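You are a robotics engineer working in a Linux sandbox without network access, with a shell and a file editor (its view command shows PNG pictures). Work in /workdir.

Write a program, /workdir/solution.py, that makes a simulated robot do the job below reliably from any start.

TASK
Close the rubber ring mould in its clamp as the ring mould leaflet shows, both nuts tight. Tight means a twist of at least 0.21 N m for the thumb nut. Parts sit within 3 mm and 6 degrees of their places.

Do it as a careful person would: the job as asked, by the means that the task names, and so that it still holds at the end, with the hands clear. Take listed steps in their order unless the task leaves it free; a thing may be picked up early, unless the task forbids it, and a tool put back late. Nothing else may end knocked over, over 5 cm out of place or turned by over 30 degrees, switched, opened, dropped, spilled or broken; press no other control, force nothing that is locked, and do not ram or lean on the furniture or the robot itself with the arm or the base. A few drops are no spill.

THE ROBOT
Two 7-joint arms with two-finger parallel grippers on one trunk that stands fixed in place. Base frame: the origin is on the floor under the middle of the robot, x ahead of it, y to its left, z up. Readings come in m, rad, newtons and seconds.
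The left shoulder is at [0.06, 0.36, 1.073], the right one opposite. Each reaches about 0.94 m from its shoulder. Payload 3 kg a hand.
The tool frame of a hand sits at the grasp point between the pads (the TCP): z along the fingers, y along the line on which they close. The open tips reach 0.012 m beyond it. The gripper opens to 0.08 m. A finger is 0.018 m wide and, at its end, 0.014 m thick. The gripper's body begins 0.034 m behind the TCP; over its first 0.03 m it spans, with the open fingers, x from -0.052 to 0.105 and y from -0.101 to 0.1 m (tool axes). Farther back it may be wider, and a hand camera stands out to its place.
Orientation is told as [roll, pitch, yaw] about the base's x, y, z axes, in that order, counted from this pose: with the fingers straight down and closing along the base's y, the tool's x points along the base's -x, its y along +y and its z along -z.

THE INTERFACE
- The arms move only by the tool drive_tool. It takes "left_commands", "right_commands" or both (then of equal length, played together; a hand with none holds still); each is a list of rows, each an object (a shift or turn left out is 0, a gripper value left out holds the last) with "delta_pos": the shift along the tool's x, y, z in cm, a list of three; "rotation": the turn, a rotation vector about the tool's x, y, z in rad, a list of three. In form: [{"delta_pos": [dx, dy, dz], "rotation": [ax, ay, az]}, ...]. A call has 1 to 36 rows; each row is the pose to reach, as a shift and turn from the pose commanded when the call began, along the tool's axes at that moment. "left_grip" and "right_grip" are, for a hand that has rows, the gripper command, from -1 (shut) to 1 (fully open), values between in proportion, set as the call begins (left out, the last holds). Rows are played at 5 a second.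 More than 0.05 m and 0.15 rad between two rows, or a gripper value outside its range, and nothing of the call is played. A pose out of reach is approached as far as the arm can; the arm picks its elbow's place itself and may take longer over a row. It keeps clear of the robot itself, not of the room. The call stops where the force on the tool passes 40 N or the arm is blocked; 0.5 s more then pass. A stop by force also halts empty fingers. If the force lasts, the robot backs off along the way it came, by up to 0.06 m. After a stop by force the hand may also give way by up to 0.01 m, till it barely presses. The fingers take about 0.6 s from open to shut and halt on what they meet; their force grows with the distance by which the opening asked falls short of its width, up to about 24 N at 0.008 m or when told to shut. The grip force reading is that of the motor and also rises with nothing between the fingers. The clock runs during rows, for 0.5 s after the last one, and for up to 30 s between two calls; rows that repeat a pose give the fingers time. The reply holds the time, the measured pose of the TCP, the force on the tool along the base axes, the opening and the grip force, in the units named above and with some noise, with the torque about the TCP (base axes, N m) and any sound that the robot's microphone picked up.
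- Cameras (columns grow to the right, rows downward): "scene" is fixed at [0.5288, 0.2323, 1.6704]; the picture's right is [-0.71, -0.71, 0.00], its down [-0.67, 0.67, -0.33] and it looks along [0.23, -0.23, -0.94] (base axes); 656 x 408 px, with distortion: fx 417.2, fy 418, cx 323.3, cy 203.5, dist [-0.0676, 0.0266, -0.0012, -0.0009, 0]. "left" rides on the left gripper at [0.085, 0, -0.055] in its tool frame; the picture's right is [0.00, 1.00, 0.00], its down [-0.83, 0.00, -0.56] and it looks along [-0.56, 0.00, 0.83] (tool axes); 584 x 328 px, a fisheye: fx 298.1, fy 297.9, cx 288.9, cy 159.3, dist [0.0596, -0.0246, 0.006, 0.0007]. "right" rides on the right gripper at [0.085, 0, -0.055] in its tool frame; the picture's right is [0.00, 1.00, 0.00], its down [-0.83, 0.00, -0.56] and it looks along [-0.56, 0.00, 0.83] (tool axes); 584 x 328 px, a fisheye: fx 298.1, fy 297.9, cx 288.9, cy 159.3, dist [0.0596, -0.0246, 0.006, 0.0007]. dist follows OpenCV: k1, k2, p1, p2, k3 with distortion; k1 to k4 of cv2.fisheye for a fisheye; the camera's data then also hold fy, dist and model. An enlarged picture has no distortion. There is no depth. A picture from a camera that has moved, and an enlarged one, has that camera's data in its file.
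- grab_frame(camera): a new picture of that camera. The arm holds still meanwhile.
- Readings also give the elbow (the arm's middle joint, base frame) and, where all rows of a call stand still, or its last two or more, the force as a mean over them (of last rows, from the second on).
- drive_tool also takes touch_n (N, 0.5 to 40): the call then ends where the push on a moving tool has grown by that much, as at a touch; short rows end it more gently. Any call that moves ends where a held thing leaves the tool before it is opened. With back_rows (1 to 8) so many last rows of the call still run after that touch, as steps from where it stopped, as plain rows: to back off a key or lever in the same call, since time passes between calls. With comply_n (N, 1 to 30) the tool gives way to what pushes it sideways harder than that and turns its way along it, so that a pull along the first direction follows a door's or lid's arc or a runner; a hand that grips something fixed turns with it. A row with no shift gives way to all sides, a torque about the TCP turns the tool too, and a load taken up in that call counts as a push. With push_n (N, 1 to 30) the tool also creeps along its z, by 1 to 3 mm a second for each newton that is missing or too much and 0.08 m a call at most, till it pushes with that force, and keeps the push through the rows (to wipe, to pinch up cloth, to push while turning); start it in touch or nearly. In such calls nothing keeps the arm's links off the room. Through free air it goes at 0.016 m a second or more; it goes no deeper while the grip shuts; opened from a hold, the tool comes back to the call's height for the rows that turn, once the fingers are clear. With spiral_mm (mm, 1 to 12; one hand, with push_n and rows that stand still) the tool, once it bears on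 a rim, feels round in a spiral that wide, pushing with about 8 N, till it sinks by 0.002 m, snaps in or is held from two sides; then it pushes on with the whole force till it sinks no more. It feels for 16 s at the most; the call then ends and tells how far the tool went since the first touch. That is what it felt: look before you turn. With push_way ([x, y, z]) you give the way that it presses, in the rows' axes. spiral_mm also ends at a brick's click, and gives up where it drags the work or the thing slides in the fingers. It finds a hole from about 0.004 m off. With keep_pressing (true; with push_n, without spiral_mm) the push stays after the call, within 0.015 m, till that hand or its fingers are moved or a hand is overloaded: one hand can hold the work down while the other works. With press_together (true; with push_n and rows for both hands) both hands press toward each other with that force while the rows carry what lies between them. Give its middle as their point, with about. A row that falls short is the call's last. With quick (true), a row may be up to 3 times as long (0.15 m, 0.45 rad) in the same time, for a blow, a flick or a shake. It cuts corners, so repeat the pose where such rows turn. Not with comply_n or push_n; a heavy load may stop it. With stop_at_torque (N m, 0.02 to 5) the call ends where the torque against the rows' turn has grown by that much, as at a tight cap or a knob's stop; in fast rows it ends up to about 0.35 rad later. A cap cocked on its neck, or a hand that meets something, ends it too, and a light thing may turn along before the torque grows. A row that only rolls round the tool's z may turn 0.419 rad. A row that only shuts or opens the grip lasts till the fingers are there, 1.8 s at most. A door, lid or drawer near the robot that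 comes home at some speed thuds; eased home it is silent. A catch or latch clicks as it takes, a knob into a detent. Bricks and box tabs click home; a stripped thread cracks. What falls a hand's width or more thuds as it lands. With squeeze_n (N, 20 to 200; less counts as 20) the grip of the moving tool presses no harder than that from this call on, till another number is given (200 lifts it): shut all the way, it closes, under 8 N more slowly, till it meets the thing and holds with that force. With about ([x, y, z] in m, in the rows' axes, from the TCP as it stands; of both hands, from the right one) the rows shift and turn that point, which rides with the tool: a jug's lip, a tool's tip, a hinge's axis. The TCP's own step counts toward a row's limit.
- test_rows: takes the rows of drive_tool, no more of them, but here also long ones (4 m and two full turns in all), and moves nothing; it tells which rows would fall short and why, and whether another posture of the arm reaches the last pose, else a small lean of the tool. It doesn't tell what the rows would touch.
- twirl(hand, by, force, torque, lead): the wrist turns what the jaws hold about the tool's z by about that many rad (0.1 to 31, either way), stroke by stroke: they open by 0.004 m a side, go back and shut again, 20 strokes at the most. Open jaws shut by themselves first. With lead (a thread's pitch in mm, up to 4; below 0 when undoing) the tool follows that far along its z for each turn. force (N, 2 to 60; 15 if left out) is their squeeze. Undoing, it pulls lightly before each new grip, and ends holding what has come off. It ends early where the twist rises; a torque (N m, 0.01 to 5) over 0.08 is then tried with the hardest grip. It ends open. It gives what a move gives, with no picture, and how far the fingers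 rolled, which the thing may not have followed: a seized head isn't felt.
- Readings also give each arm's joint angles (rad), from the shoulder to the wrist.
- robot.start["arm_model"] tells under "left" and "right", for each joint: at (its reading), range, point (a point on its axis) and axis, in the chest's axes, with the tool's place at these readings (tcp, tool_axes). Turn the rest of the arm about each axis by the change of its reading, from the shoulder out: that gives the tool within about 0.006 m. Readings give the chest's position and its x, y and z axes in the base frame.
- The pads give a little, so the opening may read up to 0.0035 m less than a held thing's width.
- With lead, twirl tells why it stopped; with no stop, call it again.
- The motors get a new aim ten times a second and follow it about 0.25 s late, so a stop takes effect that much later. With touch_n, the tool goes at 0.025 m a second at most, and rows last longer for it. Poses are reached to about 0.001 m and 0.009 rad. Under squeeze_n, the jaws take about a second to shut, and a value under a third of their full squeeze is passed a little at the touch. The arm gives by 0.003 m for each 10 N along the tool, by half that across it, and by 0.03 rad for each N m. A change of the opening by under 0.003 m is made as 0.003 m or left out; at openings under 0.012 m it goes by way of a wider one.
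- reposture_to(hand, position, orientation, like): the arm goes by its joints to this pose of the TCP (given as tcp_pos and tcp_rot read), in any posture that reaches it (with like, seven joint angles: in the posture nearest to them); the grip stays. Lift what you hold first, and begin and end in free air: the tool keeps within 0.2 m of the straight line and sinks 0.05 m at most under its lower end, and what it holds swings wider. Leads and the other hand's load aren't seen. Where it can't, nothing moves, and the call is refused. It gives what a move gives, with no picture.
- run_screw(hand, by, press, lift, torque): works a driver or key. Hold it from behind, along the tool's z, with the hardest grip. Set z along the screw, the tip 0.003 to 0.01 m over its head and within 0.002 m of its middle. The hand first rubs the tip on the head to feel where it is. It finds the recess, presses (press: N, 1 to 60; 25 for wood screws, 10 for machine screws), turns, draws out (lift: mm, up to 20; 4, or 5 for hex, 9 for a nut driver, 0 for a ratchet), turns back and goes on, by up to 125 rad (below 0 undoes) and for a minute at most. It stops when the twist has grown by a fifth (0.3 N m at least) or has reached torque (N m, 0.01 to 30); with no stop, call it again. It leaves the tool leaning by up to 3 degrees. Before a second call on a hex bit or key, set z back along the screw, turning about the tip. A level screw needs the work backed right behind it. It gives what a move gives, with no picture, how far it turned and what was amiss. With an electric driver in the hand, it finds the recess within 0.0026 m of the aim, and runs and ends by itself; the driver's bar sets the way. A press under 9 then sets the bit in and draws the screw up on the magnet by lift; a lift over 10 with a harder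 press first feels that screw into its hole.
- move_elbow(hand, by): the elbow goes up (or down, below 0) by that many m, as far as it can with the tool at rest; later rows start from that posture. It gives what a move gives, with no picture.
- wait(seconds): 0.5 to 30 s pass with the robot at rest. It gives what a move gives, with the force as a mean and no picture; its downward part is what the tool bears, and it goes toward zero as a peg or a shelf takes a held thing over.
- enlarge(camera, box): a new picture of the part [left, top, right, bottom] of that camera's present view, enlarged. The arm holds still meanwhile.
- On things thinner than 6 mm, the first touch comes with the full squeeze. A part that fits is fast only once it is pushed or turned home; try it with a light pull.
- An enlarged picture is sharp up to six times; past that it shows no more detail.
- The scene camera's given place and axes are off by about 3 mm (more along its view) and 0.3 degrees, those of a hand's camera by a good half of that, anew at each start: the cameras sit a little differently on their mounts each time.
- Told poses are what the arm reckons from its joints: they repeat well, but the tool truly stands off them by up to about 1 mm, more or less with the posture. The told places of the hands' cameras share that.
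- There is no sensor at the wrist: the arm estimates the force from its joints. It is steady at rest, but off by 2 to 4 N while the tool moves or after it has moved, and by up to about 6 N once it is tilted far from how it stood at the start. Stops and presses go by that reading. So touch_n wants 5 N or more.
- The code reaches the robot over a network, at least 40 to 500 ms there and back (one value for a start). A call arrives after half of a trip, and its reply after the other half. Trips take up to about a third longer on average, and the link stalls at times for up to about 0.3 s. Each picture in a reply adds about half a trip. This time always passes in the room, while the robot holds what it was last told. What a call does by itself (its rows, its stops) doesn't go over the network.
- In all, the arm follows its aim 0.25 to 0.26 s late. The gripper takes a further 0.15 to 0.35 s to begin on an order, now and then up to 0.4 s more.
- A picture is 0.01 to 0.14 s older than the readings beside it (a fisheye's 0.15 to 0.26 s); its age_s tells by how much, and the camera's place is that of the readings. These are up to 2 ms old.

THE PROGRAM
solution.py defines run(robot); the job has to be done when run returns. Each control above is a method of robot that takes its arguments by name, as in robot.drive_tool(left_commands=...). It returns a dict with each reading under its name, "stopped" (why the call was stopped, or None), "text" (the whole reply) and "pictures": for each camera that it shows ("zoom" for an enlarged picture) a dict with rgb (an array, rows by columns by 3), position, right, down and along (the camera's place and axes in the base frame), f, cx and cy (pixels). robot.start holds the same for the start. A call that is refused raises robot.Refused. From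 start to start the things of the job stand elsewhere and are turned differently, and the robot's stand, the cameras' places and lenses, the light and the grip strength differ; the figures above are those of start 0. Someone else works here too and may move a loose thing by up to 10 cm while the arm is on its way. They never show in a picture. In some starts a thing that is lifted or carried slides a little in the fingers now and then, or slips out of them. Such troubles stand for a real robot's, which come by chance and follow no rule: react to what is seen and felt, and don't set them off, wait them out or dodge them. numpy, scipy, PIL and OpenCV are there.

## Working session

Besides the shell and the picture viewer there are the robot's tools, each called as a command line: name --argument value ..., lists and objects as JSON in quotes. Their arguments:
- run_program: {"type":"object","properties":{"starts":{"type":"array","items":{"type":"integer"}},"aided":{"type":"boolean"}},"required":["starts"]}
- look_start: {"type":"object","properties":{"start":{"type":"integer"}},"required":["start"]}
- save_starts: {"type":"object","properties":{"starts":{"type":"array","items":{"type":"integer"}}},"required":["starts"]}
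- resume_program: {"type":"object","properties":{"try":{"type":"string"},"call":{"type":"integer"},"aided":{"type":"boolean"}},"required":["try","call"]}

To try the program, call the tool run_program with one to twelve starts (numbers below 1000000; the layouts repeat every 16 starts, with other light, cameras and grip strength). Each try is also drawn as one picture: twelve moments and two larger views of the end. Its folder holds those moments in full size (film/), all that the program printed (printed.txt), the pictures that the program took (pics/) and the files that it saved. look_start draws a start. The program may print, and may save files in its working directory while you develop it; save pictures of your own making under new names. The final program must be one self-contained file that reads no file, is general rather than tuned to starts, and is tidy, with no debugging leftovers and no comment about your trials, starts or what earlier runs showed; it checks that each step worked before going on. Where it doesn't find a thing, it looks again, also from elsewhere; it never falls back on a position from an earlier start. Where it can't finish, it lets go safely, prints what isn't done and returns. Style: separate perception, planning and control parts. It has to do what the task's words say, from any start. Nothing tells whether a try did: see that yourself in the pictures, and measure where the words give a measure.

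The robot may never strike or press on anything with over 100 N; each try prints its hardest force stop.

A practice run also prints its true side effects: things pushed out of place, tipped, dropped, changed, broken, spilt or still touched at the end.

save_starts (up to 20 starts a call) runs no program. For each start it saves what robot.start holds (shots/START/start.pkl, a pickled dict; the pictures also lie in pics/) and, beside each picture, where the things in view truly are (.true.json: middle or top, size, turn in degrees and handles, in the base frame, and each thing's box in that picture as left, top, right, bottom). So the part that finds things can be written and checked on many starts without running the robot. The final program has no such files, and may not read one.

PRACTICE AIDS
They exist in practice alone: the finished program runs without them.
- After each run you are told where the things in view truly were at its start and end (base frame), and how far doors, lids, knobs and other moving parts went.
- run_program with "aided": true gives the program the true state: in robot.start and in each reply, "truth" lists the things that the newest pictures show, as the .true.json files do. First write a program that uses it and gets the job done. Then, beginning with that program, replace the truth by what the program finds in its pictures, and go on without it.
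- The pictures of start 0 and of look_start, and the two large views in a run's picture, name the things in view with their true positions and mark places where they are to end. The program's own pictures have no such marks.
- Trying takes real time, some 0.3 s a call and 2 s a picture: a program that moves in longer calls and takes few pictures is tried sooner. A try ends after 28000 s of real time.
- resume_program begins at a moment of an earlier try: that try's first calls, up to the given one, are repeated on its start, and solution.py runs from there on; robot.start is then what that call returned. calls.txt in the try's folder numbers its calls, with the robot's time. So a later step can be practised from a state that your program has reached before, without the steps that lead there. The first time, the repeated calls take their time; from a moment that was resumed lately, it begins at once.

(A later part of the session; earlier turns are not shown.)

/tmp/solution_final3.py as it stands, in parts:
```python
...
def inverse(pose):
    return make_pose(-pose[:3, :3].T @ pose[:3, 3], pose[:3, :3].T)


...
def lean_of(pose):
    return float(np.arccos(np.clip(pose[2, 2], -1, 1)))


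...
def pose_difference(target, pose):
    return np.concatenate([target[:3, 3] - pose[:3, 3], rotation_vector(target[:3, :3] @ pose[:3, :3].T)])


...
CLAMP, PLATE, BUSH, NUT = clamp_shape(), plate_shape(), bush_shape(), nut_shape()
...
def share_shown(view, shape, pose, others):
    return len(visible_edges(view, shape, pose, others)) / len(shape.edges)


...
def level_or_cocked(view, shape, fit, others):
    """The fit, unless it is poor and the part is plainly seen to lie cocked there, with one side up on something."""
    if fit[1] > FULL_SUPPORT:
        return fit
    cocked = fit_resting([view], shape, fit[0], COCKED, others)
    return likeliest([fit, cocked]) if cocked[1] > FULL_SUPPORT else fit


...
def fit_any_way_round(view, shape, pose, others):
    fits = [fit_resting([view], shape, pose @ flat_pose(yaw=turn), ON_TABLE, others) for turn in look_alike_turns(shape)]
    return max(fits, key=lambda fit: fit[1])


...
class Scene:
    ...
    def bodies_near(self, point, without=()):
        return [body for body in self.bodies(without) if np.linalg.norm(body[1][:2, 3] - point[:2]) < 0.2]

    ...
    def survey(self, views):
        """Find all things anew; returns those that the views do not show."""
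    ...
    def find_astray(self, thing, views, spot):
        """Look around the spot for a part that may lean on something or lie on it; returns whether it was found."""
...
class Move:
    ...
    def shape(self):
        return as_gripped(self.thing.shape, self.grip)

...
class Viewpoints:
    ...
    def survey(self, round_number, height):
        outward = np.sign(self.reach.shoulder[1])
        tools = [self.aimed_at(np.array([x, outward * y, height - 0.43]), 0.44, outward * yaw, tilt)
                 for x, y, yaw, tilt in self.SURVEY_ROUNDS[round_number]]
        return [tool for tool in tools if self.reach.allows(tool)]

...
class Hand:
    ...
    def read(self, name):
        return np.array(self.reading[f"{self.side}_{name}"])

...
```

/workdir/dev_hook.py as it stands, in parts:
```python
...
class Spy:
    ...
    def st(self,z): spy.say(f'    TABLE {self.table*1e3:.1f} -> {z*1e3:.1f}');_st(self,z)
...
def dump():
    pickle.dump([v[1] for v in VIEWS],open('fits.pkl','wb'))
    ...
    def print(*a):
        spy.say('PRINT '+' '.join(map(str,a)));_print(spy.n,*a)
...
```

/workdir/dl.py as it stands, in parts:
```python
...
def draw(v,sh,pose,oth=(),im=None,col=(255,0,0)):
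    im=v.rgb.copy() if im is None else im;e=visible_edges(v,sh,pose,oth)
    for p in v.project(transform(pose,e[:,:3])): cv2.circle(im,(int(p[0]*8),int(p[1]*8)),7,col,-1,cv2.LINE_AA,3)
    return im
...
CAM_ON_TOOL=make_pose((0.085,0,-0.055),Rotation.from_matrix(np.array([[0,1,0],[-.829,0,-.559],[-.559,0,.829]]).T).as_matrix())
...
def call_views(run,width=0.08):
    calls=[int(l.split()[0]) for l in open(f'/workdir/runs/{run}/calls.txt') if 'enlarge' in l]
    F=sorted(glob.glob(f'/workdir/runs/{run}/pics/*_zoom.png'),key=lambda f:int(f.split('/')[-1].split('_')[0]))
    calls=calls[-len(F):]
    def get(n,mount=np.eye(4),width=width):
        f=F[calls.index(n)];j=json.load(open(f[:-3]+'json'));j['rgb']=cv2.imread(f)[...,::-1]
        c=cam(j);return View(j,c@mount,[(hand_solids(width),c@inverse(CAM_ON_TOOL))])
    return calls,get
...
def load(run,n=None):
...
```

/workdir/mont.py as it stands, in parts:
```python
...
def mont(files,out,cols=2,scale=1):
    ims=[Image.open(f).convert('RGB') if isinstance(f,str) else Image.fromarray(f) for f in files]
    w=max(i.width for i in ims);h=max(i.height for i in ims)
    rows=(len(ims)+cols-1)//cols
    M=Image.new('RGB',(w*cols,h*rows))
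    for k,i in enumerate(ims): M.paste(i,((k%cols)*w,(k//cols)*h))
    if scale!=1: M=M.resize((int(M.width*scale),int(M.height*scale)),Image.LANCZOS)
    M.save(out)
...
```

```bash
cd /workdir && cat src/45_arm.py src/50_hand.py; cat runs/074_start177/printed.txt; ls runs/074_start177; grep -n "" runs/074_start177/calls.txt | sed -n '515,560p' | cut -c1-200
```

```text
# ======================================================================================
# Planning
# ======================================================================================

class Reach:
    """What one arm can reach, and the paths of its tool."""

    STRETCH_MARGIN = 0.009
    ROLL_MARGIN = 0.25

    def __init__(self, model, chest):
        points = np.array(model["point"]) + chest
        axes = np.array(model["axis"])
        start = make_pose(np.array(model["tcp"]) + chest, np.array(model["tool_axes"]).T)
        wrist = transform(inverse(start), points[5])
        self.shoulder = points[0]
        self.stretch = np.linalg.norm(points[3] - points[0]) + np.linalg.norm(points[5] - points[3])
        self.wrist_back, self.wrist_aside = -wrist[2], np.hypot(*wrist[:2])
        self.roll_sense = -np.sign(axes[6] @ start[:3, 2])
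        self.roll_zero = heading_of(wrist) - self.roll_sense * model["at"][6]
        self.roll_range = np.sort(self.roll_of_joint(np.array(model["range"][6])))

    def roll_of_joint(self, angle):
        return self.roll_zero + self.roll_sense * angle

    def _forearm(self, pose):
        """Roughly the forearm's direction, with the elbow up."""
        return unit(unit(pose[:3, 3] - self.wrist_back * pose[:3, 2] - self.shoulder) - 0.25 * UP)

    def _outward(self, pose):
        """The direction from the wrist to the tool's axis."""
        forearm, along = self._forearm(pose), pose[:3, 2]
        return unit(forearm - (forearm @ along) * along)

    def bend(self, pose):
        """The angle by which the tool points more steeply down than the forearm."""
        forearm, along = self._forearm(pose), pose[:3, 2]
        return np.arccos(forearm @ along) * np.sign(forearm[2] - along[2] + 0.2)

    def slack(self, pose):
        """How much farther the arm could still stretch at this pose."""
        wrist = pose[:3, 3] - self.wrist_back * pose[:3, 2] - self.wrist_aside * self._outward(pose)
        return self.stretch - self.STRETCH_MARGIN - np.linalg.norm(wrist - self.shoulder)

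    def roll(self, pose):
        """The last joint's turn at this pose, counted anticlockwise from above."""
        outward = self._outward(pose) @ pose[:3, :3]
        middle = self.roll_range.mean()
        return middle + wrapped(heading_of(-outward) - middle)

    def roll_slack(self, pose):
        roll = self.roll(pose)
        return min(roll - self.roll_range[0], self.roll_range[1] - roll) - self.ROLL_MARGIN

    def allows(self, pose):
        return self.slack(pose) > 0 and self.roll_slack(pose) > 0

    def _swing_and_twist(self, pose, roll):
        swing = swing_between(-UP, pose[:3, 2])
        twist = yaw_of(rotation(-swing) @ pose[:3, :3] @ FINGERS_DOWN)
        expected = heading_of(pose[:3, 3] - self.shoulder) + roll
        return np.append(swing, expected + wrapped(twist - expected))

    def path(self, start, roll, end, step, turn_step=0.12):
        """Poses from start, where the wrist has the given roll, to end; they ease in and out and roll the way that it allows."""
        travel = end[:3, 3] - start[:3, 3]
        slight = is_near(start, raised(end, -travel[2]), 0.03, 0.15)
        first, last = self._swing_and_twist(start, roll), self._swing_and_twist(end, roll if slight else self.roll(end))
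        length = max(np.linalg.norm(travel) / step, np.linalg.norm(last - first) / turn_step)
        count = int(np.ceil(length)) + (2 if length > 2 else 0) or 1
        pace = np.minimum(1, np.minimum(np.arange(count) + 1, count - np.arange(count)) / 3) if length > 2 else np.ones(count)
        pace = pace if pace.sum() >= length else np.insert(pace, count // 2, 1.0)
        poses = []
        for share in np.cumsum(pace) / pace.sum():
            turn = first + share * (last - first)
            poses.append(make_pose(start[:3, 3] + share * travel, rotation(turn[:3]) @ tool_axes(turn[3])))
        return poses


# ======================================================================================
# Control
# ======================================================================================

class Lost(Trouble):
    """Something is not where it was thought to be."""


class Outdated(Trouble):
    """A plan no longer suits what is seen."""


class FellShort(Trouble):
    """An arm could not take a pose."""


def camera_pose(picture):
    axes = Rotation.from_matrix(np.array([picture["right"], picture["down"], picture["along"]]).T).as_matrix()
    return make_pose(picture["position"], axes)


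def grip_command(opening):
    return 2 * opening / FULL_OPENING - 1


class Hand:
    """One arm with its gripper and its camera."""

    ROWS_PER_CALL, REST_ROWS = 34, 2
    TOUCH, LIGHT_SQUEEZE, HARD_SQUEEZE = 7.0, 15.0, 60.0
    BRISK_ROLL, FEELING_ROLLS, CORNER_RISE = 0.3, (0.2,) * 4, 0.7 * MM

    def __init__(self, robot, side):
        self.robot, self.side, self.reading = robot, side, robot.start
        self.reach = Reach(robot.start["arm_model"][side], np.array(robot.start["chest position"]))
        self.lens = robot.start["pictures"][side]
        self.camera_on_tool = inverse(self.pose) @ camera_pose(self.lens)
        self.viewpoints = Viewpoints(self.reach, self.camera_on_tool)
        self.mount_error = np.eye(4)
        self.load, self.load_pose = None, None

    def read(self, name):
        return np.array(self.reading[f"{self.side}_{name}"])

    @property
    def pose(self):
        return make_pose(self.read("tcp_pos"), Rotation.from_euler("xyz", self.read("tcp_rot")).as_matrix() @ FINGERS_DOWN)

    @property
    def opening(self):
        return float(self.read("gripper_width"))

    @property
    def roll(self):
        return self.reach.roll_of_joint(self.read("joint angles")[6])

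    @property
    def blockers(self):
        """The hand's solids and its load's, with their poses in the tool's frame."""
        return [(hand_solids(self.opening), np.eye(4))] + ([(self.load.solids, self.load_pose)] if self.load else [])

    @property
    def skin(self):
        load = [transform(self.load_pose, solid.skin(8 * MM)) for solid in self.load.solids] if self.load else []
        return np.concatenate([hand_skin(round(self.opening, 3))] + load)

    def holds(self, shape):
        return -4.5 * MM < self.opening - shape.width < 2.5 * MM

    def path_to(self, goal, step):
        return self.reach.path(self.pose, self.roll, goal, step)

    def play(self, poses, grip=None, **options):
        """One call through the poses, which count from the measured pose; returns why it was stopped, or None."""
        steps = [inverse(self.pose) @ pose for pose in poses]
        rows = [{"delta_pos": (100 * step[:3, 3]).tolist(), "rotation": rotation_vector(step).tolist()} for step in steps]
        if grip is not None:
            options[f"{self.side}_grip"] = grip
        self.reading = self.robot.drive_tool(**{f"{self.side}_commands": rows}, **options)
        if self.load and not self.holds(self.load):
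            self.load = None
            raise Lost("the part slipped out of the fingers")
        return self.reading["stopped"]

    def follow(self, poses, grip=None):
        """Go through the poses in free air and come to rest on the last."""
        for first in range(0, len(poses), self.ROWS_PER_CALL):
            stretch = poses[first:first + self.ROWS_PER_CALL]
            for _ in range(3):
                if self.play(stretch + [stretch[-1]] * self.REST_ROWS, grip):
                    raise Lost(f"the {self.side} hand met something on its way")
                if self.is_at(stretch[-1], 3 * MM):
                    break
                stretch = self.path_to(stretch[-1], 0.03)[:self.ROWS_PER_CALL]
            if not self.is_at(stretch[-1], 5 * MM):
                raise FellShort(f"the {self.side} arm fell short of a pose")

    def is_at(self, pose, tolerance):
        return is_near(self.pose, pose, tolerance, 11 * tolerance)

    def straighten(self, goal, posture):
        """Go by the joints to an upright pose if the arm is not there yet or its elbow has wandered round."""
        if abs(self.read("joint angles")[2]) > 0.25 or not self.is_at(goal, 0.02):
            with suppress(self.robot.Refused):
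                self.reading = self.robot.reposture_to(hand=self.side, position=goal[:3, 3].tolist(), orientation=[0.0, 0.0, 0.0], like=list(posture))

    def travel(self, goal, terrain, opening=None):
        skin = self.skin if opening is None else np.concatenate([self.skin, hand_skin(opening)])
        poses = route(self.reach, terrain, self.pose, self.roll, goal, skin, 0.03 if self.load else 0.042)
        self.follow(poses, None if opening is None else grip_command(opening))

    def rise(self, height):
        """Go straight up by the height, or as far as the arm can."""
        with suppress(FellShort):
            self.follow(self.path_to(raised(self.pose, height), 0.015))

    def feel_down(self, start, depth, force=TOUCH, step=3 * MM, way=-UP):
        """Go to a pose nearby, and down from it by the depth until the force is felt; returns whether it was."""
        for _ in range(3):
            if not self.is_at(start, 1.2 * MM):
                self.follow(self.path_to(start, 0.015))
        count = int(np.clip(np.ceil(depth / step), 1, self.ROWS_PER_CALL))
        return bool(self.play([shifted(start, way * depth * (row + 1) / count) for row in range(count)], touch_n=force))

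    def press(self, force, wiggle=0.0, shift=(0, 0, 0), **options):
        """Press straight down where the tool stands, if asked shifting it and working it so far to and fro."""
        steps = np.diag([wiggle, wiggle, 0, 0, 0, 0.025])[[5, 0, 1]] if wiggle else []
        middle = shifted(self.pose, shift)
        poses = [nudged(middle, sign * step) for step in steps for sign in (1, 1, -1, -1)]
        self.play(poses + [middle] * 5, push_n=force, push_way=(-UP @ self.pose[:3, :3]).tolist(), **options)

    def move_fingers(self, opening):
        """Drive the fingers to the opening, and once more if a jolt has halted them."""
        if self.play([self.pose], grip_command(opening)):
            self.play([self.pose], grip_command(opening))

    def open_to(self, opening):
        """Open the fingers; a round load is first left to steady itself between them."""
        load, self.load = self.load, None
        if load and load.is_round:
            self.play([self.pose] * 12, grip_command(load.width + 2.2 * MM))
        self.move_fingers(opening)

    def grip(self, shape, load_pose):
        self.move_fingers(0.0)
        if not self.holds(shape):
            raise Lost(f"the fingers did not close on the {shape.name}")
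        self.load, self.load_pose = shape.squeezed_to(self.opening), load_pose

    def twirl(self, angle, torque):
        """Turn a nut clockwise by the angle; returns whether the twist rose to the torque first."""
        squeeze = self.HARD_SQUEEZE if torque > 0.1 else self.LIGHT_SQUEEZE
        while angle > 0.15:
            self.reading = self.robot.twirl(hand=self.side, by=min(angle, 31.0), force=squeeze, torque=torque, lead=THREAD_PITCH / MM)
            reason = self.reading["stopped"]
            if reason and "twist" in reason:
                return True
            if reason or self.reading["fingers rolled"] < 0.1:
                raise Trouble(f"a nut could not be turned ({reason})")
            angle -= self.reading["fingers rolled"]
        return False

    def wring(self, angle):
        """Roll briskly clockwise with the hardest grip on a nut; returns whether the fingers ended up riding over its corners."""
        clear, openings = self.opening, []
        self.move_fingers(0.0)
        if not self.holds(NUT):
            raise Lost("the fingers did not close on a nut")
        for turn in (angle - sum(self.FEELING_ROLLS), *self.FEELING_ROLLS):
            count = int(np.ceil(turn / self.BRISK_ROLL))
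            self.play([self.pose @ flat_pose(yaw=turn * (row + 1) / count) for row in range(count)])
            openings.append(self.opening)
        self.move_fingers(clear)
        return np.ptp(openings) > self.CORNER_RISE

    def look(self, points=None):
        """An undistorted picture that takes in the points, or as much as the lens does."""
        size = np.array(self.lens["rgb"].shape[1::-1])
        middle, half = size / 2, size[1] / 2
        if points is not None:
            local = transform(inverse(self.pose @ self.camera_on_tool), points)
            off_axis = np.arctan2(np.linalg.norm(local[:, :2], axis=1), local[:, 2])
            pixels = (self.lens["cx"], self.lens["cy"]) + self.lens["f"] * off_axis[:, None] * unit(local[:, :2])
            low, high = np.clip(pixels.min(0), 0, size), np.clip(pixels.max(0), 0, size)
            middle, half = (low + high) / 2, np.clip((high - low).max() / 2 + 14, size[0] / 12, half)
        corner = np.rint(np.clip(middle - half, 0, size - 2 * int(half))).astype(int)
        box = [*corner.tolist(), *(corner + 2 * int(half)).tolist()]
        picture = self.robot.enlarge(camera=self.side, box=box)["pictures"]["zoom"]
        return View(picture, camera_pose(picture) @ self.mount_error, [(solids, self.pose @ pose) for solids, pose in self.blockers])

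    def refit_load(self, view, others):
        """Measure how the load sits in the fingers, unless it is hidden; returns False if it is not there."""
        bare = copy.copy(view)
        bare.blockers = view.blockers[:1]
        if share_shown(bare, self.load, self.pose @ self.load_pose, others) < 0.12:
            return True
        pose, support = fit_held(bare, self.load, self.pose @ self.load_pose, self.pose[:3, :3], others)
        if support > FAIR_SUPPORT:
            self.load_pose = inverse(self.pose) @ pose
        return support > FAIR_SUPPORT


Set back: the part slipped out of the fingers.
Set back: the slim core is not where it was.
Set back: the fingers came down on something at the slim core.
Set back: the fingers came down on something at the slim core.
Set back: the fingers came down on something at the slim core.
Set back: the part slipped out of the fingers.
Set back: the thumb nut is not where it was.
Set back: the thumb nut is not where it was.
Set back: the thumb nut is not where it was.
Set back: the fingers did not close on the thumb nut.
Set back: the fingers did not close on the thumb nut.
Set back: the fingers did not close on the thumb nut.
Set back: the fingers did not close on the thumb nut.
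Set back: the fingers did not close on the thumb nut.
Not done: the thumb nut is not in its place; the sprue bush is not in its place; the nuts are not tight.
calls.txt
film
film.png
pics
printed.txt
solution.py
515:515 1213.6 s enlarge
516:516 1217.7 s drive_tool
517:517 1217.8 s enlarge
518:518 1220.9 s drive_tool
519:519 1221.0 s enlarge
520:520 1224.2 s drive_tool
521:521 1224.3 s enlarge
522:522 1228.4 s drive_tool
523:523 1228.5 s enlarge
524:524 1244.3 s drive_tool
525:525 1246.0 s reposture_to
526:526 1251.1 s drive_tool
527:527 1251.2 s enlarge
528:528 1252.8 s drive_tool
529:529 1254.8 s drive_tool
530:530 1256.1 s drive_tool
531:531 1257.5 s drive_tool
532:532 1262.7 s drive_tool
533:533 1262.8 s enlarge
534:534 1264.4 s drive_tool
535:535 1265.8 s drive_tool
536:536 1267.1 s drive_tool
537:537 1269.3 s drive_tool
538:538 1274.1 s drive_tool
539:539 1282.0 s drive_tool
540:540 1282.2 s enlarge
541:541 1286.3 s drive_tool
542:542 1286.4 s enlarge
543:543 1289.5 s drive_tool
544:544 1289.6 s enlarge
545:545 1292.7 s drive_tool
546:546 1292.8 s enlarge
547:547 1297.0 s drive_tool
548:548 1297.1 s enlarge
549:549 1307.1 s drive_tool
550:550 1309.4 s reposture_to
551:551 1313.8 s drive_tool
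552:552 1313.9 s enlarge
553:553 1315.4 s drive_tool
554:554 1317.5 s drive_tool
555:555 1318.7 s drive_tool
556:556 1320.2 s drive_tool
557:557 1322.8 s drive_tool
558:558 1327.0 s drive_tool
559:559 1330.3 s drive_tool
560:560 1330.4 s enlarge
```

```bash
cd /workdir && cat /tmp/u3.py; ls runs | tail -14; python - <<'E'
import pickle,zlib
S=pickle.loads(zlib.decompress(open('/workdir/runs/075_start177/states.z','rb').read()));print(sorted(S))
E
grep -n "carry_out\|PRINT\|fasten\|slide" runs/075_start177/log.txt | cut -c1-200; cat src/30_fit.py | sed -n 1,247p
```

```text
import sys; sys.path.insert(0,'/workdir')
from sv import *
run=sys.argv[1];a,b=int(sys.argv[2]),int(sys.argv[3])
calls,g=call_views(run)
ims=[];lab=[]
for c in calls:
    if a<=c<=b:
        v=g(c)
        if v.camera[2,3]<0.9:
            im=cv2.resize(v.rgb,(240,240),interpolation=cv2.INTER_AREA).copy();cv2.putText(im,str(c),(4,18),0,0.6,(255,255,0),2);ims.append(im)
            t=v.camera@inverse(CAM_ON_TOOL);print(c,t[:3,3]*1e3,round(np.pi-lean_of(t),2))
mont(ims,'v/a.png',6,1)
073_start173
073_start174
073_start175
074_start176
074_start177
074_start178
074_start179
074_start180
074_start181
074_start182
074_start183
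075_start174
075_start177
075_start179
[36, 46, 60, 90, 109, 130, 148, 164, 167, 181, 191, 209, 227, 237, 251, 257, 270, 283, 296, 309, 322, 335, 347, 361]
31: 36    86 slide 
56: 60   152 carry_out yellow mould half left cost=2.4 host=clamp tilt=[0.0, 0.0]
100: 90   193 carry_out stout core left cost=0.0 host=yellow mould half tilt=[0.0, 0.0]
137:109   224 carry_out slim core right cost=0.0 host=yellow mould half tilt=[0.0, 0.0]
178:130   260 carry_out pink mould half right cost=0.2 host=yellow mould half tilt=[0.0, 0.0]
221:148   292 carry_out pressure plate right cost=0.1 host=clamp tilt=[0.0, 0.0]
262:164   319 carry_out thumb nut left cost=0.0 host=clamp tilt=[0.0, 0.0]
268:167   328 PRINT Set back: the thumb nut is not where it was.
293:191   381 carry_out thumb nut left cost=0.0 host=clamp tilt=[0.01, 0.0]
329:209   415 carry_out thumb nut left cost=0.0 host=clamp tilt=[0.0, 0.0]
382:227   440 fasten 
608:361  1160 carry_out sprue bush right cost=0.0 host=pink mould half tilt=[0.0, 0.0]
678:389  1216 PRINT The mould is closed and both nuts are tight.
# ======================================================================================
# Perception
# ======================================================================================

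class Grid:
    """A map of the table from above: rows run along x, columns along y."""

    CELL, LOW, SHAPE = 2 * MM, np.array([0.2, -0.7]), (520, 700)

    @classmethod
    def cells(cls, points):
        cells = np.clip(np.rint((points[..., :2] - cls.LOW) / cls.CELL), 0, np.subtract(cls.SHAPE, 1)).astype(int)
        return cells[..., 0], cells[..., 1]

    @classmethod
    def place(cls, cell):
        return cls.LOW + np.asarray(cell) * cls.CELL

    @classmethod
    def paint(cls, image, points, value):
        """Fill the convex hull of the points."""
        corners = np.rint(16 * (points[:, :2] - cls.LOW)[:, ::-1] / cls.CELL).astype(np.int32)
        return cv2.fillConvexPoly(image, cv2.convexHull(corners), value, shift=4)

    @classmethod
    def depth_inside(cls, mask):
        return cv2.distanceTransform(mask.astype(np.uint8), cv2.DIST_L2, 5) * cls.CELL


class View:
    """An undistorted picture, the camera's pose, and the things that may stand in its way."""

    TABLE_TINT, GLARE = np.array([0.72, 1.0, 1.28]), 0.93

    def __init__(self, picture, camera, blockers=()):
        self.rgb = np.asarray(picture["rgb"], np.uint8)
        self.image = cv2.GaussianBlur(self.rgb.astype(np.float32), (0, 0), 0.8)
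        self.focal = np.array([picture["f"], picture.get("fy", picture["f"])])
        self.centre = np.array([picture["cx"], picture["cy"]])
        self.camera, self.blockers = camera, list(blockers)

    @classmethod
    def imagined(cls, camera, blockers):
        """A blank view of about the field of a hand's camera, to tell what it would show."""
        return cls({"rgb": np.zeros((60, 110, 3)), "f": 50.0, "cx": 55.0, "cy": 30.0}, camera, blockers)

    @property
    def eye(self):
        return self.camera[:3, 3]

    def local(self, points):
        return (points - self.eye) @ self.camera[:3, :3]

    def project(self, points):
        local = self.local(points)
        return self.centre + self.focal * local[..., :2] / np.maximum(local[..., 2:], 1e-3)

    def on_level(self, pixels, z):
        """Where the rays through the pixels meet a level plane."""
        slopes = (np.asarray(pixels) - self.centre) / self.focal
        rays = np.concatenate([slopes, np.ones_like(slopes[..., :1])], -1) @ self.camera[:3, :3].T
        return self.eye + rays * (z - self.eye[2]) / np.minimum(rays[..., 2:], -1e-3)

    def contains(self, pixels, border=4):
        return ((pixels > border) & (pixels < np.array(self.rgb.shape[1::-1]) - 1 - border)).all(-1)

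    def sample(self, pixels, image=None):
        image = self.image if image is None else image
        flat = np.asarray(pixels, np.float32).reshape(-1, 2)
        padded = np.resize(flat, (int(np.ceil(len(flat) / 512)) or 1, 512, 2))
        values = cv2.remap(image, padded[..., 0], padded[..., 1], cv2.INTER_LINEAR, borderMode=cv2.BORDER_REPLICATE)
        return values.reshape(-1, *image.shape[2:])[:len(flat)].reshape(*np.shape(pixels)[:-1], *image.shape[2:])

    def hidden(self, points, things, margin):
        hidden = np.zeros(len(points), bool)
        for solids, pose in things:
            back = inverse(pose)
            eye, local = transform(back, self.eye), transform(back, points)
            for solid in solids:
                hidden |= solid.hides(eye, local, margin)
        return hidden

    def clear_of(self, points, others):
        """Which points are in the picture, with neither the hand nor another thing before them."""
        return self.contains(self.project(points)) & ~self.hidden(points, list(others) + self.blockers, 0.8 * MM)

    def shadow_of(self, things, margin):
        """The pixels that the things cover."""
        mask = np.zeros(self.rgb.shape[:2], np.uint8)
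        for solids, pose in things:
            for solid in solids:
                points = transform(pose, solid.grown(margin).skin(30 * MM))
                if self.local(points)[:, 2].min() > 0.02:
                    cv2.fillConvexPoly(mask, cv2.convexHull(self.project(points).round().astype(np.int32)), 1)
        return mask > 0

    @cached_property
    def unblocked(self):
        return ~self.shadow_of(self.blockers, 2 * MM)

    @cached_property
    def colours(self):
        """A mask for each colour that matters, with the camera's colour cast taken out by the table's blue."""
        def analysed(image):
            hue, saturation, value = np.moveaxis(cv2.cvtColor(image / 255, cv2.COLOR_RGB2HSV), -1, 0)
            return hue, saturation, value, (hue > 190) & (hue < 240) & (saturation > 0.22)

        _, saturation, _, blue = analysed(self.image)
        plain = blue & (saturation > 0.3)
        tint = np.median(self.image[plain], 0) if plain.mean() > 0.1 else self.TABLE_TINT
        gains = np.clip(self.TABLE_TINT * tint.mean() / tint, 0.85, 1.18).astype(np.float32)
        hue, saturation, value, blue = analysed(self.image * gains)
        light = np.median(value[blue]) if blue.mean() > 0.02 else 0.45
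        return {"table": blue,
                "pink": ((hue > 315) | (hue < 10)) & (saturation > 0.17) & (saturation < 0.6),
                "gold": (hue > 12) & (hue < 80) & (saturation > np.where(value > self.GLARE, 0.1, 0.3)),
                "steel": (saturation < 0.22) & (value > 0.7 * light),
                "black": (saturation < 0.26) & (value < 0.9 * light)}

    def from_above(self, mask, z):
        """The mask laid onto the map's grid at height z, with NaN where the view shows nothing."""
        plane = np.array([[0, Grid.CELL, Grid.LOW[0] - self.eye[0]], [Grid.CELL, 0, Grid.LOW[1] - self.eye[1]],
                          [0, 0, z - self.eye[2]]])
        lens = np.array([[self.focal[0], 0, self.centre[0]], [0, self.focal[1], self.centre[1]], [0, 0, 1]])
        return cv2.warpPerspective(np.where(self.unblocked, mask, np.nan).astype(np.float32),
                                   lens @ self.camera[:3, :3].T @ plane, Grid.SHAPE[::-1],
                                   flags=cv2.INTER_LINEAR | cv2.WARP_INVERSE_MAP, borderValue=np.nan)


def own_edges(view, shape, pose, others):
    eye = transform(inverse(pose), view.eye)
    edges = np.concatenate([shape.edges, *(shape.underside if eye[2] < 0 else ()), *[side.flanks(eye) for side in shape.round_sides]])
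    points = transform(pose, edges[:, :3])
    facing = np.abs((unit(edges[:, :3] - eye) * edges[:, 3:]).sum(-1)) < 0.97
    return edges[facing & view.clear_of(points, others) & ~view.hidden(points, [(shape.solids, pose)], -0.25 * MM)]


def visible_edges(view, shape, pose, others):
    """The samples of the edges of the shape and its riders that the view shows, in the shape's own frame."""
    members = [(shape, np.eye(4)), *shape.riders]
    bodies = [(member.solids, pose @ offset) for member, offset in members]
    shown = []
    for index, (member, offset) in enumerate(members):
        edges = own_edges(view, member, pose @ offset, [*others, *bodies[:index], *bodies[index + 1:]])
        shown.append(np.hstack([transform(offset, edges[:, :3]), edges[:, 3:] @ offset[:3, :3].T]))
    return np.concatenate(shown)


def share_shown(view, shape, pose, others):
    return len(visible_edges(view, shape, pose, others)) / len(shape.edges)


def projected_edges(view, edges, pose):
    """The edge samples as points, pixels and unit normals in the picture."""
    points = transform(pose, edges[:, :3])
    pixels = view.project(points)
    along = unit(view.project(points + 0.1 * MM * edges[:, 3:] @ pose[:3, :3].T) - pixels)
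    return points, pixels, np.stack([-along[:, 1], along[:, 0]], -1)


def nearest_steps(view, pixels, normals, reach):
    """How far along each normal the colour steps most sharply, and how clear that step is (0 to 1)."""
    offsets = np.arange(-reach - 2, reach + 3)
    along = np.stack([normals[:, 1], -normals[:, 0]], -1)
    grid = (pixels[:, None, None] + offsets[None, :, None, None] * normals[:, None, None]
            + np.array([-2, 0, 2])[None, None, :, None] * along[:, None, None])
    profile = view.sample(grid).mean(2)
    steps = np.linalg.norm(profile[:, 2:] - profile[:, :-2], axis=-1)
    contrast = steps[:, 1:-1] / (profile[:, 2:-2].mean(-1) + 40)
    peaks = (steps[:, 1:-1] >= steps[:, :-2]) & (steps[:, 1:-1] > steps[:, 2:])
    merit = peaks * np.minimum(contrast, 0.5) * np.exp(-0.7 * (offsets[2:-2] / reach) ** 2)
    rows, best = np.arange(len(pixels)), merit.argmax(1)
    before, peak, after = (steps[rows, best + k] for k in range(3))
    fraction = 0.5 * (before - after) / np.minimum(before - 2 * peak + after, -1e-6)
    clarity = peaks[rows, best] * np.clip((contrast[rows, best] - 0.035) / 0.1, 0, 1)
    return offsets[2:-2][best] + np.clip(fraction, -0.5, 0.5), clarity


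def edge_equations(view, edges, pose, reach):
    """Pixel misfits of the edges, their weights, and their slopes for a step of the part and of the camera."""
    points, pixels, normals = projected_edges(view, edges, pose)
    local = view.local(points)
    reach = int(np.clip(reach * view.focal[0] / local[:, 2].mean(), 3, 30))
    misfits, clarity = nearest_steps(view, pixels, normals, reach)
    slope = normals * view.focal / local[:, 2:]
    slope = np.column_stack([slope, -(slope * local[:, :2]).sum(-1) / local[:, 2]])
    world = slope @ view.camera[:3, :3].T
    by_part = np.hstack([world, np.cross(points - pose[:3, 3], world)])
    by_camera = -np.hstack([slope, np.cross(local, slope)])
    return misfits, clarity, by_part, by_camera, reach


def solve_robustly(slopes, misfits, clarity, scale, prior_weights, prior_misfits):
    """Least squares that discounts stray edges; all edges together count as a few dozen measurements."""
    step = np.zeros(slopes.shape[1])
    share = min(1.0, 60 / max(clarity.sum(), 1)) / 0.5 ** 2
    for width in (2 * scale, scale, scale):
        weights = share * clarity / (1 + ((misfits - slopes @ step) / width) ** 2) ** 2
        normal = (slopes * weights[:, None]).T @ slopes + prior_weights
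        step = np.linalg.solve(normal, slopes.T @ (weights * misfits) + prior_weights @ prior_misfits)
    return step


def fit_pose(views, shape, pose, leeway, others=(), anchor=None, reach=2 * MM, axes=np.eye(3)):
    """Draw the shape's edges onto those in the views; leeway says how far the pose may leave the anchor.

    Leeway is three shifts and three turns along the given axes.
    Returns the pose and its support: the share of the visible edges that the pictures bear out.
    """
    anchor = pose if anchor is None else anchor
    frame = np.kron(np.eye(2), axes)
    prior = frame @ np.diag(np.asarray(leeway) ** -2.0) @ frame.T
    support = 0.0
    for stage in (1, 1, 0.6, 0.6, 0.3, 0.3, 0.2):
        shown = [(view, visible_edges(view, shape, pose, others)) for view in views]
        equations = [edge_equations(view, edges, pose, stage * reach) for view, edges in shown if len(edges) > 8]
        if not equations:
            return pose, 0.0
        misfits, clarity, slopes = (np.concatenate([part[k] for part in equations]) for k in range(3))
        scale = max(1.2, 0.35 * max(part[4] for part in equations))
        step = solve_robustly(slopes, misfits, clarity, scale, prior, pose_difference(anchor, pose))
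        support = float((np.minimum(2 * clarity, 1) * (np.abs(misfits - slopes @ step) < 1.3)).mean())
        pose = nudged(pose, step)
    return pose, support


def fit_mount(views, shape, pose, others):
    """The small shift and turn of the camera on its mount that makes all views of a part on the table agree.

    Returns it with the part's pose and the support that the views then give.
    """
    views, told, table = [copy.copy(view) for view in views], [view.camera for view in views], pose[2, 3]
    pose = fit_pose(views, shape, pose, ON_TABLE, others, reach=6 * MM)[0]
    mount = np.zeros(6)
    leeway = np.array([0.02, 0.02, 0.5 * MM, 1e-3, 1e-3, 0.3] + [1.5 * MM] * 3 + [0.003] * 3)
    for reach in (3.5, 3.5, 2, 2, 1, 1, 0.7, 0.7):
        equations = [edge_equations(view, visible_edges(view, shape, pose, others), pose, reach * MM) for view in views]
        misfits, clarity, by_part, by_camera = (np.concatenate([part[k] for part in equations]) for k in range(4))
        slopes = np.hstack([by_part, by_camera])
        prior = np.concatenate([UP * (table - pose[2, 3]), swing_between(pose[:3, 2], UP), -mount])
        step = solve_robustly(slopes, misfits, clarity, 0.5 * equations[0][4], np.diag((0.25 * leeway) ** -2.0), prior)
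        pose, mount = nudged(pose, step[:6]), mount + step[6:]
        for view, camera in zip(views, told):
            view.camera = camera @ nudged(np.eye(4), mount)
    return nudged(np.eye(4), mount), pose, np.median([fit_pose([view], shape, pose, ANY_HEIGHT, others)[1] for view in views])
```

```bash
cd /workdir && cat src/35_find.py; cat > /tmp/w1.py <<'E'
exec(open('/workdir/dl.py').read())
calls,g=call_views('074_start177')
for c in calls:
    if 385<=c<=600:
        v=g(c);t=v.camera@inverse(CAM_ON_TOOL);print(c,(t[:3,3]*1e3).round(),round(np.pi-lean_of(t),2),v.rgb.shape[:2],end=' | ')
E
python /tmp/w1.py
```

```text
ON_TABLE = (0.01, 0.01, 0.3 * MM, 0.0003, 0.0003, 0.3)
ANY_HEIGHT = (0.01, 0.01, 0.01, 0.002, 0.002, 0.3)
IN_STACK = (1 * MM, 1 * MM, 0.1 * MM, 0.0003, 0.0003, 0.02)
ON_STUD = (0.1 * MM, 0.1 * MM, 3 * MM, 0.0003, 0.0003, 0.3)
IN_SEAT = (0.3 * MM, 0.3 * MM, 2 * MM, 0.0003, 0.0003, 0.02)
COCKED = (3 * MM, 3 * MM, 3 * MM, 0.1, 0.1, 0.1)
ASTRAY = (0.01, 0.01, 0.01, 0.3, 0.3, 0.3)
IN_FINGERS = (1 * MM, 0.3 * MM, 2 * MM, 0.002, 0.03, 0.003)
FAIR_SUPPORT, CLEAR_SUPPORT, PLAIN_SUPPORT, FULL_SUPPORT = 0.42, 0.52, 0.6, 0.78


def levelled(pose):
    return flat_pose(*pose[:3, 3], yaw_of(pose))


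def fit_resting(views, shape, pose, leeway, others, reach=4 * MM):
    """A fit of a part that is not held; a round one has no turn about its axis to be found."""
    spins = shape.is_round and abs(pose[2, 2]) > 0.5
    return fit_pose(views, shape, pose, leeway[:5] + (1e-3,) if spins else leeway, others, reach=reach)


def likeliest(fits):
    """The best of some fits; the first is the one expected, and gives way only to a clearly better one."""
    expected, *others = fits
    return max([(expected, expected[1] + 0.08)] + [(fit, fit[1]) for fit in others], key=lambda entry: entry[1])[0]


def level_or_cocked(view, shape, fit, others):
    """The fit, unless it is poor and the part is plainly seen to lie cocked there, with one side up on something."""
    if fit[1] > FULL_SUPPORT:
        return fit
    cocked = fit_resting([view], shape, fit[0], COCKED, others)
    return likeliest([fit, cocked]) if cocked[1] > FULL_SUPPORT else fit


def hull_slice(views, masks, z):
    """The cells at height z that the views, bar one in five, show inside their masks; NaN where none looks."""
    layers = np.sort([view.from_above(mask, z) for view, mask in zip(views, masks)], 0)
    return np.take_along_axis(layers, np.isfinite(layers).sum(0, keepdims=True) // 5, 0)[0]


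def table_height(views):
    """Roughly the height at which the views agree best on where the table's top shows."""
    def discord(z):
        layers = [view.from_above(view.colours["table"], z) for view in views]
        shared = np.isfinite(layers).sum(0) > 1
        most, least = np.fmax.reduce(layers)[shared], np.fmin.reduce(layers)[shared]
        return (most - least).sum() / max(most.sum(), 1.0) if most.sum() > 2000 else 1.0

    rough = min(np.arange(0.56, 0.92, 0.02), key=discord)
    return min(rough + np.arange(-16, 17, 4) * MM, key=discord) - 4 * MM


def table_top(bare):
    """The map's cells that lie on the table: the smallest rectangle round all that is seen bare."""
    top = np.zeros(Grid.SHAPE, np.uint8)
    cells = np.argwhere(ndimage.binary_opening(bare, iterations=8))[:, ::-1].astype(np.int32)
    if len(cells):
        cv2.fillConvexPoly(top, cv2.boxPoints(cv2.minAreaRect(cells)).round().astype(np.int32), 1)
    return top > 0


def wide_parts(mask):
    """The parts of a map's mask that are wider than any part of the mould."""
    return Grid.depth_inside(Grid.depth_inside(mask) <= 0.06) < 0.06


def peaks_of(scores, least, spacing):
    """The cells at which a map's scores peak, the highest first and one to a ridge."""
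    ridges, count = ndimage.label((scores > least) & (scores > ndimage.maximum_filter(scores, int(spacing / Grid.CELL)) - 1e-4), np.ones((3, 3)))
    return sorted(ndimage.maximum_position(scores, ridges, range(1, count + 1)), key=lambda cell: -scores[cell])


def outline_template(shape, yaw):
    """Weights that add up the cells inside the outline and take off those in a band around it."""
    corners = shape.outline @ rotation(UP * yaw)[:2, :2].T
    half = int(np.abs(corners).max() / Grid.CELL) + 4
    inside = np.zeros((8 * (2 * half + 1),) * 2, np.uint8)
    cv2.fillConvexPoly(inside, np.rint(8 * (corners[:, ::-1] / Grid.CELL + half) + 3.5).astype(np.int32), 1)
    band = (cv2.distanceTransform(1 - inside, cv2.DIST_L2, 3) < 20) & (inside == 0)
    inside, band = (cv2.resize(part.astype(np.float32), None, fx=1 / 8, fy=1 / 8, interpolation=cv2.INTER_AREA)
                    for part in (inside, band))
    return inside / inside.sum() - band / band.sum()


def outline_matches(views, shape, table, allowed, colours):
    """Poses at which the shape's outline stands out in its colours, the best first, with their scores."""
    shoulder = max(shape.waist, shape.height - 6 * MM)
    evidence = hull_slice(views, [np.any([view.colours[name] for name in colours], 0) for view in views], table + shoulder)
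    if shape.waist < shape.height:
        evidence = np.fmin(evidence, hull_slice(views, [~view.colours["table"] for view in views], table + shape.waist))
    evidence = np.nan_to_num(evidence, nan=0.4)
    yaws = np.arange(0, np.pi, np.radians(5)) if shape.period >= np.pi else [0.0]
    best, best_yaw = np.zeros(Grid.SHAPE, np.float32), np.zeros(Grid.SHAPE, np.float32)
    for yaw in yaws:
        scores = cv2.filter2D(evidence, -1, outline_template(shape, yaw)) * allowed
        best_yaw[scores > best] = yaw
        best = np.maximum(best, scores)
    return [(flat_pose(*Grid.place(cell), table, best_yaw[cell]), float(best[cell])) for cell in peaks_of(best, 0.42, shape.width)[:8]]


def look_alike_turns(shape):
    """Turns that leave the outline as it is, or nearly, but not the part."""
    return {2 * np.pi: (0.0, np.pi), np.pi / 6: (0.0, np.pi / 12)}.get(shape.period, (0.0,))


def fit_any_way_round(view, shape, pose, others):
    fits = [fit_resting([view], shape, pose @ flat_pose(yaw=turn), ON_TABLE, others) for turn in look_alike_turns(shape)]
    return max(fits, key=lambda fit: fit[1])


def fit_held(view, shape, pose, axes, others):
    """Where a held part is, which may have slid or tipped between the fingers; axes are the tool's."""
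    fits = []
    for tip, slide in itertools.product((0.0, 0.15, -0.15), (0, 3, 6, -3, 9, 12)):
        guess = nudged(pose, np.concatenate([-UP * slide * MM, axes[:, 1] * tip]))
        fits.append(fit_pose([view], shape, guess, IN_FINGERS, others, reach=2.5 * MM, axes=axes))
        if fits[-1][1] > FULL_SUPPORT:
            break
    return likeliest(fits)


def fit_view_by_view(views, shape, pose, others):
    """The mean of the fits to each view alone, which bears cameras that disagree a little."""
    shown = [share_shown(view, shape, pose, others) for view in views]
    fits = [fit_resting([view], shape, pose, ON_TABLE, others) for view, share in zip(views, shown) if share > 0.6 * max(shown)]
    if not fits:
        return pose, 0.0
    weights = np.array([support for _, support in fits]) ** 3 + 1e-6
    step = np.average([pose_difference(fitted, pose) for fitted, _ in fits], 0, weights)
    return nudged(pose, step), float(np.mean([support for _, support in fits]))


def looks_hollow(views, top):
    """Whether a brass part's top has a dark middle, as the bush's funnel has."""
    middle = top + np.concatenate([circle(radius * MM, 0, count=12)[:, :3] for radius in (1, 2.5, 4)])
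    rim = top + circle(6.5 * MM, 0, count=24)[:, :3]
    ratios = [np.percentile(view.sample(view.project(middle))[:, 0], 15) / np.median(view.sample(view.project(rim))[:, 0] + 1)
              for view in views if view.clear_of(middle, ()).all()]
    return bool(ratios) and np.median(ratios) < 0.8


def brass_top_agrees(views, shape, pose):
    return not (shape.is_round and is_upright(pose)) or looks_hollow(views, transform(pose, UP * shape.height)) == (shape is BUSH)


def sightings(views, shape, table, allowed, others=(), colours=None):
    """Where the views show a part of this shape standing on the table: (merit, shape, pose), merit up to 1."""
    found = []
    for guess, score in outline_matches(views, shape, table, allowed, colours or [shape.colour]):
        fits = [fit_view_by_view(views, shape, guess @ flat_pose(yaw=turn), others) for turn in look_alike_turns(shape)]
        pose, support = max(fits, key=lambda fit: fit[1])
        if support > 0.45:
            found.append((support * np.sqrt(score) * (1 if brass_top_agrees(views, shape, pose) else 0.6), shape, pose))
    return found


def brass_spots(views, table, allowed):
    """Places on the table at which something small looks like brass, the likeliest first."""
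    def share_of_views(z):
        layers = np.array([view.from_above(view.colours["gold"], z) for view in views])
        return np.nansum(layers, 0) / np.maximum(np.isfinite(layers).sum(0), 1)

    disc = outline_template(SLIM, 0.0)
    scores = np.max([cv2.filter2D(share_of_views(table + z * MM).astype(np.float32), -1, disc) for z in (12, 22, 33)], 0) * allowed
    return [np.append(Grid.place(cell), table) for cell in peaks_of(scores, 0.25, 40 * MM)[:6]]


def silhouette_match(view, shape, pose, evidence):
    """Slide the part over the table to where its silhouette stands out best: (score, pose)."""
    def shrunk(image):
        return cv2.resize(image.astype(np.float32), None, fx=0.25, fy=0.25, interpolation=cv2.INTER_AREA)

    inside = shrunk(view.shadow_of([(shape.solids, pose)], 0.0))
    if inside.sum() < 9:
        return 0.0, pose
    reach = int(0.4 * np.sqrt(inside.sum())) | 1
    near = cv2.dilate(inside, cv2.getStructuringElement(cv2.MORPH_ELLIPSE, (reach + 2, reach + 2)))
    left, top, width, height = cv2.boundingRect((near > 0).astype(np.uint8))
    template = (inside / inside.sum() - (near - inside) / (near - inside).sum())[top:top + height, left:left + width]
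    _, score, _, corner = cv2.minMaxLoc(cv2.matchTemplate(shrunk(evidence), template, cv2.TM_CCORR))
    middle = corners_of((shape.solids, pose)).mean(0)
    pixel = view.project(middle) + 4 * (np.array(corner) - (left, top))
    return score, shifted(pose, view.on_level(pixel, middle[2]) - middle)


def close_sightings(view, shape, spot, others):
    """Fits of a brass part near the spot, standing and in each of its rests: (pose, support)."""
    evidence = (0.5 * view.colours["gold"] + 0.5 * ~view.colours["table"]) * (view.unblocked & ~view.shadow_of(others, 1.5 * MM))
    fits = []
    for rest in (np.eye(4), *shape.rests):
        yaws = ALL_YAWS if abs(rest[2, 2]) < 0.5 else (0.0,)
        matches = sorted((silhouette_match(view, shape, flat_pose(*spot, yaw) @ rest, evidence) for yaw in yaws), key=lambda match: -match[0])
        for _, guess in matches[:4]:
            score, guess = silhouette_match(view, shape, guess, evidence)
            if score > 0.3:
                fits.append(fit_resting([view], shape, guess, ON_TABLE, others))
    return fits


387 [650.  27. 846.] 0.01 (584, 584) | 391 [513. 183. 802.] 0.01 (584, 584) | 397 [706.  31. 866.] 0.0 (584, 584) | 399 [706.  32. 843.] 0.01 (584, 584) | 403 [706.  31. 816.] 0.01 (584, 584) | 407 [706.  31. 861.] 0.01 (584, 584) | 410 [567. -70. 803.] 0.01 (584, 584) | 420 [ 520. -161. 1089.] 0.48 (584, 584) | 422 [ 696. -160. 1084.] 0.29 (584, 584) | 425 [ 519.  160. 1089.] 0.48 (584, 584) | 427 [ 696.  160. 1083.] 0.3 (584, 584) | 429 [556.  44. 916.] 0.1 (584, 584) | 431 [591.  -4. 908.] 0.0 (584, 584) | 433 [576.  65. 908.] 0.01 (584, 584) | 435 [550.  12. 965.] 0.45 (584, 584) | 437 [508.  52. 908.] 0.01 (584, 584) | 439 [518. -17. 908.] 0.0 (584, 584) | 443 [537.  21. 804.] 0.87 (584, 584) | 448 [ 518. -159.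 1089.] 0.47 (584, 584) | 450 [ 696. -161. 1083.] 0.3 (584, 584) | 454 [ 519.  160. 1088.] 0.48 (584, 584) | 456 [ 697.  159. 1083.] 0.29 (584, 584) | 458 [556.  45. 915.] 0.1 (584, 584) | 460 [590.  -4. 908.] 0.0 (584, 584) | 462 [575.  64. 908.] 0.01 (584, 584) | 464 [550.  12. 965.] 0.45 (584, 584) | 466 [508.  51. 908.] 0.0 (584, 584) | 468 [518. -17. 908.] 0.0 (584, 584) | 471 [539.  22. 803.] 0.86 (584, 584) | 477 [ 521. -161. 1088.] 0.47 (584, 584) | 479 [ 696. -160. 1083.] 0.31 (584, 584) | 482 [ 518.  160. 1089.] 0.47 (584, 584) | 484 [ 697.  161. 1082.] 0.3 (584, 584) | 486 [558.  45. 915.] 0.11 (584, 584) | 488 [590.  -3. 908.] 0.01 (584, 584) | 490 [575.  64. 908.] 0.0 (584, 584) | 492 [550.  12. 965.] 0.45 (584, 584) | 494 [508.  52. 908.] 0.0 (584, 584) | 496 [519. -17. 908.] 0.0 (584, 584) | 499 [541.  26. 803.] 0.87 (584, 584) | 504 [ 520. -160. 1088.] 0.48 (584, 584) | 506 [ 697. -161. 1084.] 0.29 (584, 584) | 509 [ 519.  159. 1088.] 0.48 (584, 584) | 511 [ 696.  160. 1083.] 0.3 (584, 584) | 513 [558.  44. 915.] 0.11 (584, 584) | 515 [590.  -3. 908.] 0.01 (584, 584) | 517 [576.  65. 908.] 0.0 (584, 584) | 519 [550.  12. 965.] 0.45 (584, 584) | 521 [508.  51. 908.] 0.0 (584, 584) | 523 [519. -17. 908.] 0.0 (584, 584) | 527 [538.  23. 805.] 0.52 (584, 584) | 533 [473.  25. 783.] 0.87 (584, 584) | 540 [513.  -6. 907.] 0.0 (584, 584) | 542 [504.  62. 908.] 0.01 (584, 584) | 544 [475.  13. 964.] 0.45 (584, 584) | 546 [435.  54. 908.] 0.0 (584, 584) | 548 [441. -14. 908.] 0.01 (584, 584) | 552 [477.  17. 799.] 0.01 (584, 584) | 560 [ 519. -160. 1091.] 0.47 (584, 584) | 562 [ 696. -160. 1082.] 0.3 (584, 584) | 565 [ 518.  159. 1088.] 0.48 (584, 584) | 567 [ 697.  160. 1083.] 0.3 (584, 584) | 570 [ 715.  -41. 1057.] 0.04 (584, 584) | 572 [ 589. -341. 1089.] 0.45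 (584, 584) | 574 [ 559.   28. 1085.] 0.35 (584, 584) | 577 [ 715.   41. 1059.] 0.04 (584, 584) | 579 [ 589.  339. 1088.] 0.44 (584, 584) | 581 [ 560.  -28. 1086.] 0.35 (584, 584) | 583 [558.  45. 915.] 0.11 (584, 584) | 585 [514. -10. 908.] 0.0 (584, 584) | 587 [506.  58. 908.] 0.0 (584, 584) | 589 [476.   8. 965.] 0.45 (584, 584) | 591 [437.  50. 908.] 0.01 (584, 584) | 593 [442. -19. 908.] 0.01 (584, 584) | 595 [475.  20. 799.] 0.0 (584, 584) | 
```

```bash
cd /workdir && cat > /tmp/w2.py <<'E'
exec(open('/workdir/dl.py').read())
sc,P,_=load('075_start177',209)
S=pickle.loads(zlib.decompress(open('/workdir/runs/075_start177/states.z','rb').read()));st=pickle.loads(zlib.decompress(S[209]))
calls,g=call_views('074_start177')
M=st['mounts']
sv=[g(420,M['right']),g(422,M['right']),g(425,M['left']),g(427,M['left'])]
print([t.name for t in sc.mounted])
print('missing',[t.name for t in sc.survey(sv)])
for t in [sc.clamp]+sc.parts: print(t.name,None if t.pose is None else t.position*1e3, t in sc.mounted)
nut=[n for n in sc.nuts if n not in sc.mounted][0]
ims=[]
for side in('left','right'):
    vs=[g(c,M[side]) for c in (429,431,433,435,437,439)]
    print(side,sc.find_astray(nut,vs,np.array([.54,.02,sc.table+.024])),nut.middle*1e3,np.degrees(lean_of(nut.pose)))
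    for c in(443,471,499,527):
        v=g(c,M[side],0.037);oth=sc.bodies_near(nut.position,[nut])
        f=fit_any_way_round(v,NUT,nut.pose,oth);f2=level_or_cocked(v,NUT,f,oth)
        print(c,f[1],f2[1],pose_difference(f[0],nut.pose)[:3]*1e3,share_shown(v,NUT,f[0],oth))
        ims.append(draw(v,NUT,f[0],oth))
mont(ims,'v/a.png',4,1)
pickle.dump((sc,),open('/tmp/sc177.pkl','wb')) if 0 else None
E
python /tmp/w2.py; cat mont.py
```

```text
['yellow mould half', 'stout core', 'slim core', 'pink mould half', 'pressure plate', 'thumb nut']
missing []
clamp [649.75  26.09 740.32] False
yellow mould half [650.36  26.24 752.29] True
stout core [666.1   27.77 760.26] True
slim core [633.84  24.93 760.34] True
pink mould half [649.81  26.26 768.37] True
pressure plate [650.13  26.39 784.29] True
thumb nut [705.48  30.99 799.76] True
thumb nut [547.95  22.86 740.19] False
sprue bush [ 637.96 -106.89  740.15] False
left True [548.59  23.57 747.49] 179.72764291271295
443 0.10892622172832489 0.10892622172832489 [0.62 0.55 1.08] 1.04
471 0.5114448666572571 0.5114448666572571 [-0.03 -0.02  0.9 ] 1.04
499 0.44211670756340027 0.44211670756340027 [-2.81  1.44  1.38] 1.04
527 0.17957770824432373 0.17957770824432373 [ 8.71  1.52 -3.41] 1.14
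right False [548.59  23.57 747.49] 179.72764291271295
443 0.5187583565711975 0.5187583565711975 [-0.43 -0.42  2.12] 1.04
471 0.11845819652080536 0.11845819652080536 [-0.7  -0.11  3.59] 1.04
499 0.4709356129169464 0.4709356129169464 [-0.26 -0.26  0.74] 1.04
527 0.5943847894668579 0.5943847894668579 [-0.89 -0.41  0.7 ] 1.13
import sys
from PIL import Image
def mont(files,out,cols=2,scale=1):
    ims=[Image.open(f).convert('RGB') if isinstance(f,str) else Image.fromarray(f) for f in files]
    w=max(i.width for i in ims);h=max(i.height for i in ims)
    rows=(len(ims)+cols-1)//cols
    M=Image.new('RGB',(w*cols,h*rows))
    for k,i in enumerate(ims): M.paste(i,((k%cols)*w,(k//cols)*h))
    if scale!=1: M=M.resize((int(M.width*scale),int(M.height*scale)),Image.LANCZOS)
    M.save(out)
if __name__=='__main__':
    mont(sys.argv[4:],sys.argv[1],int(sys.argv[2]),float(sys.argv[3]))
```

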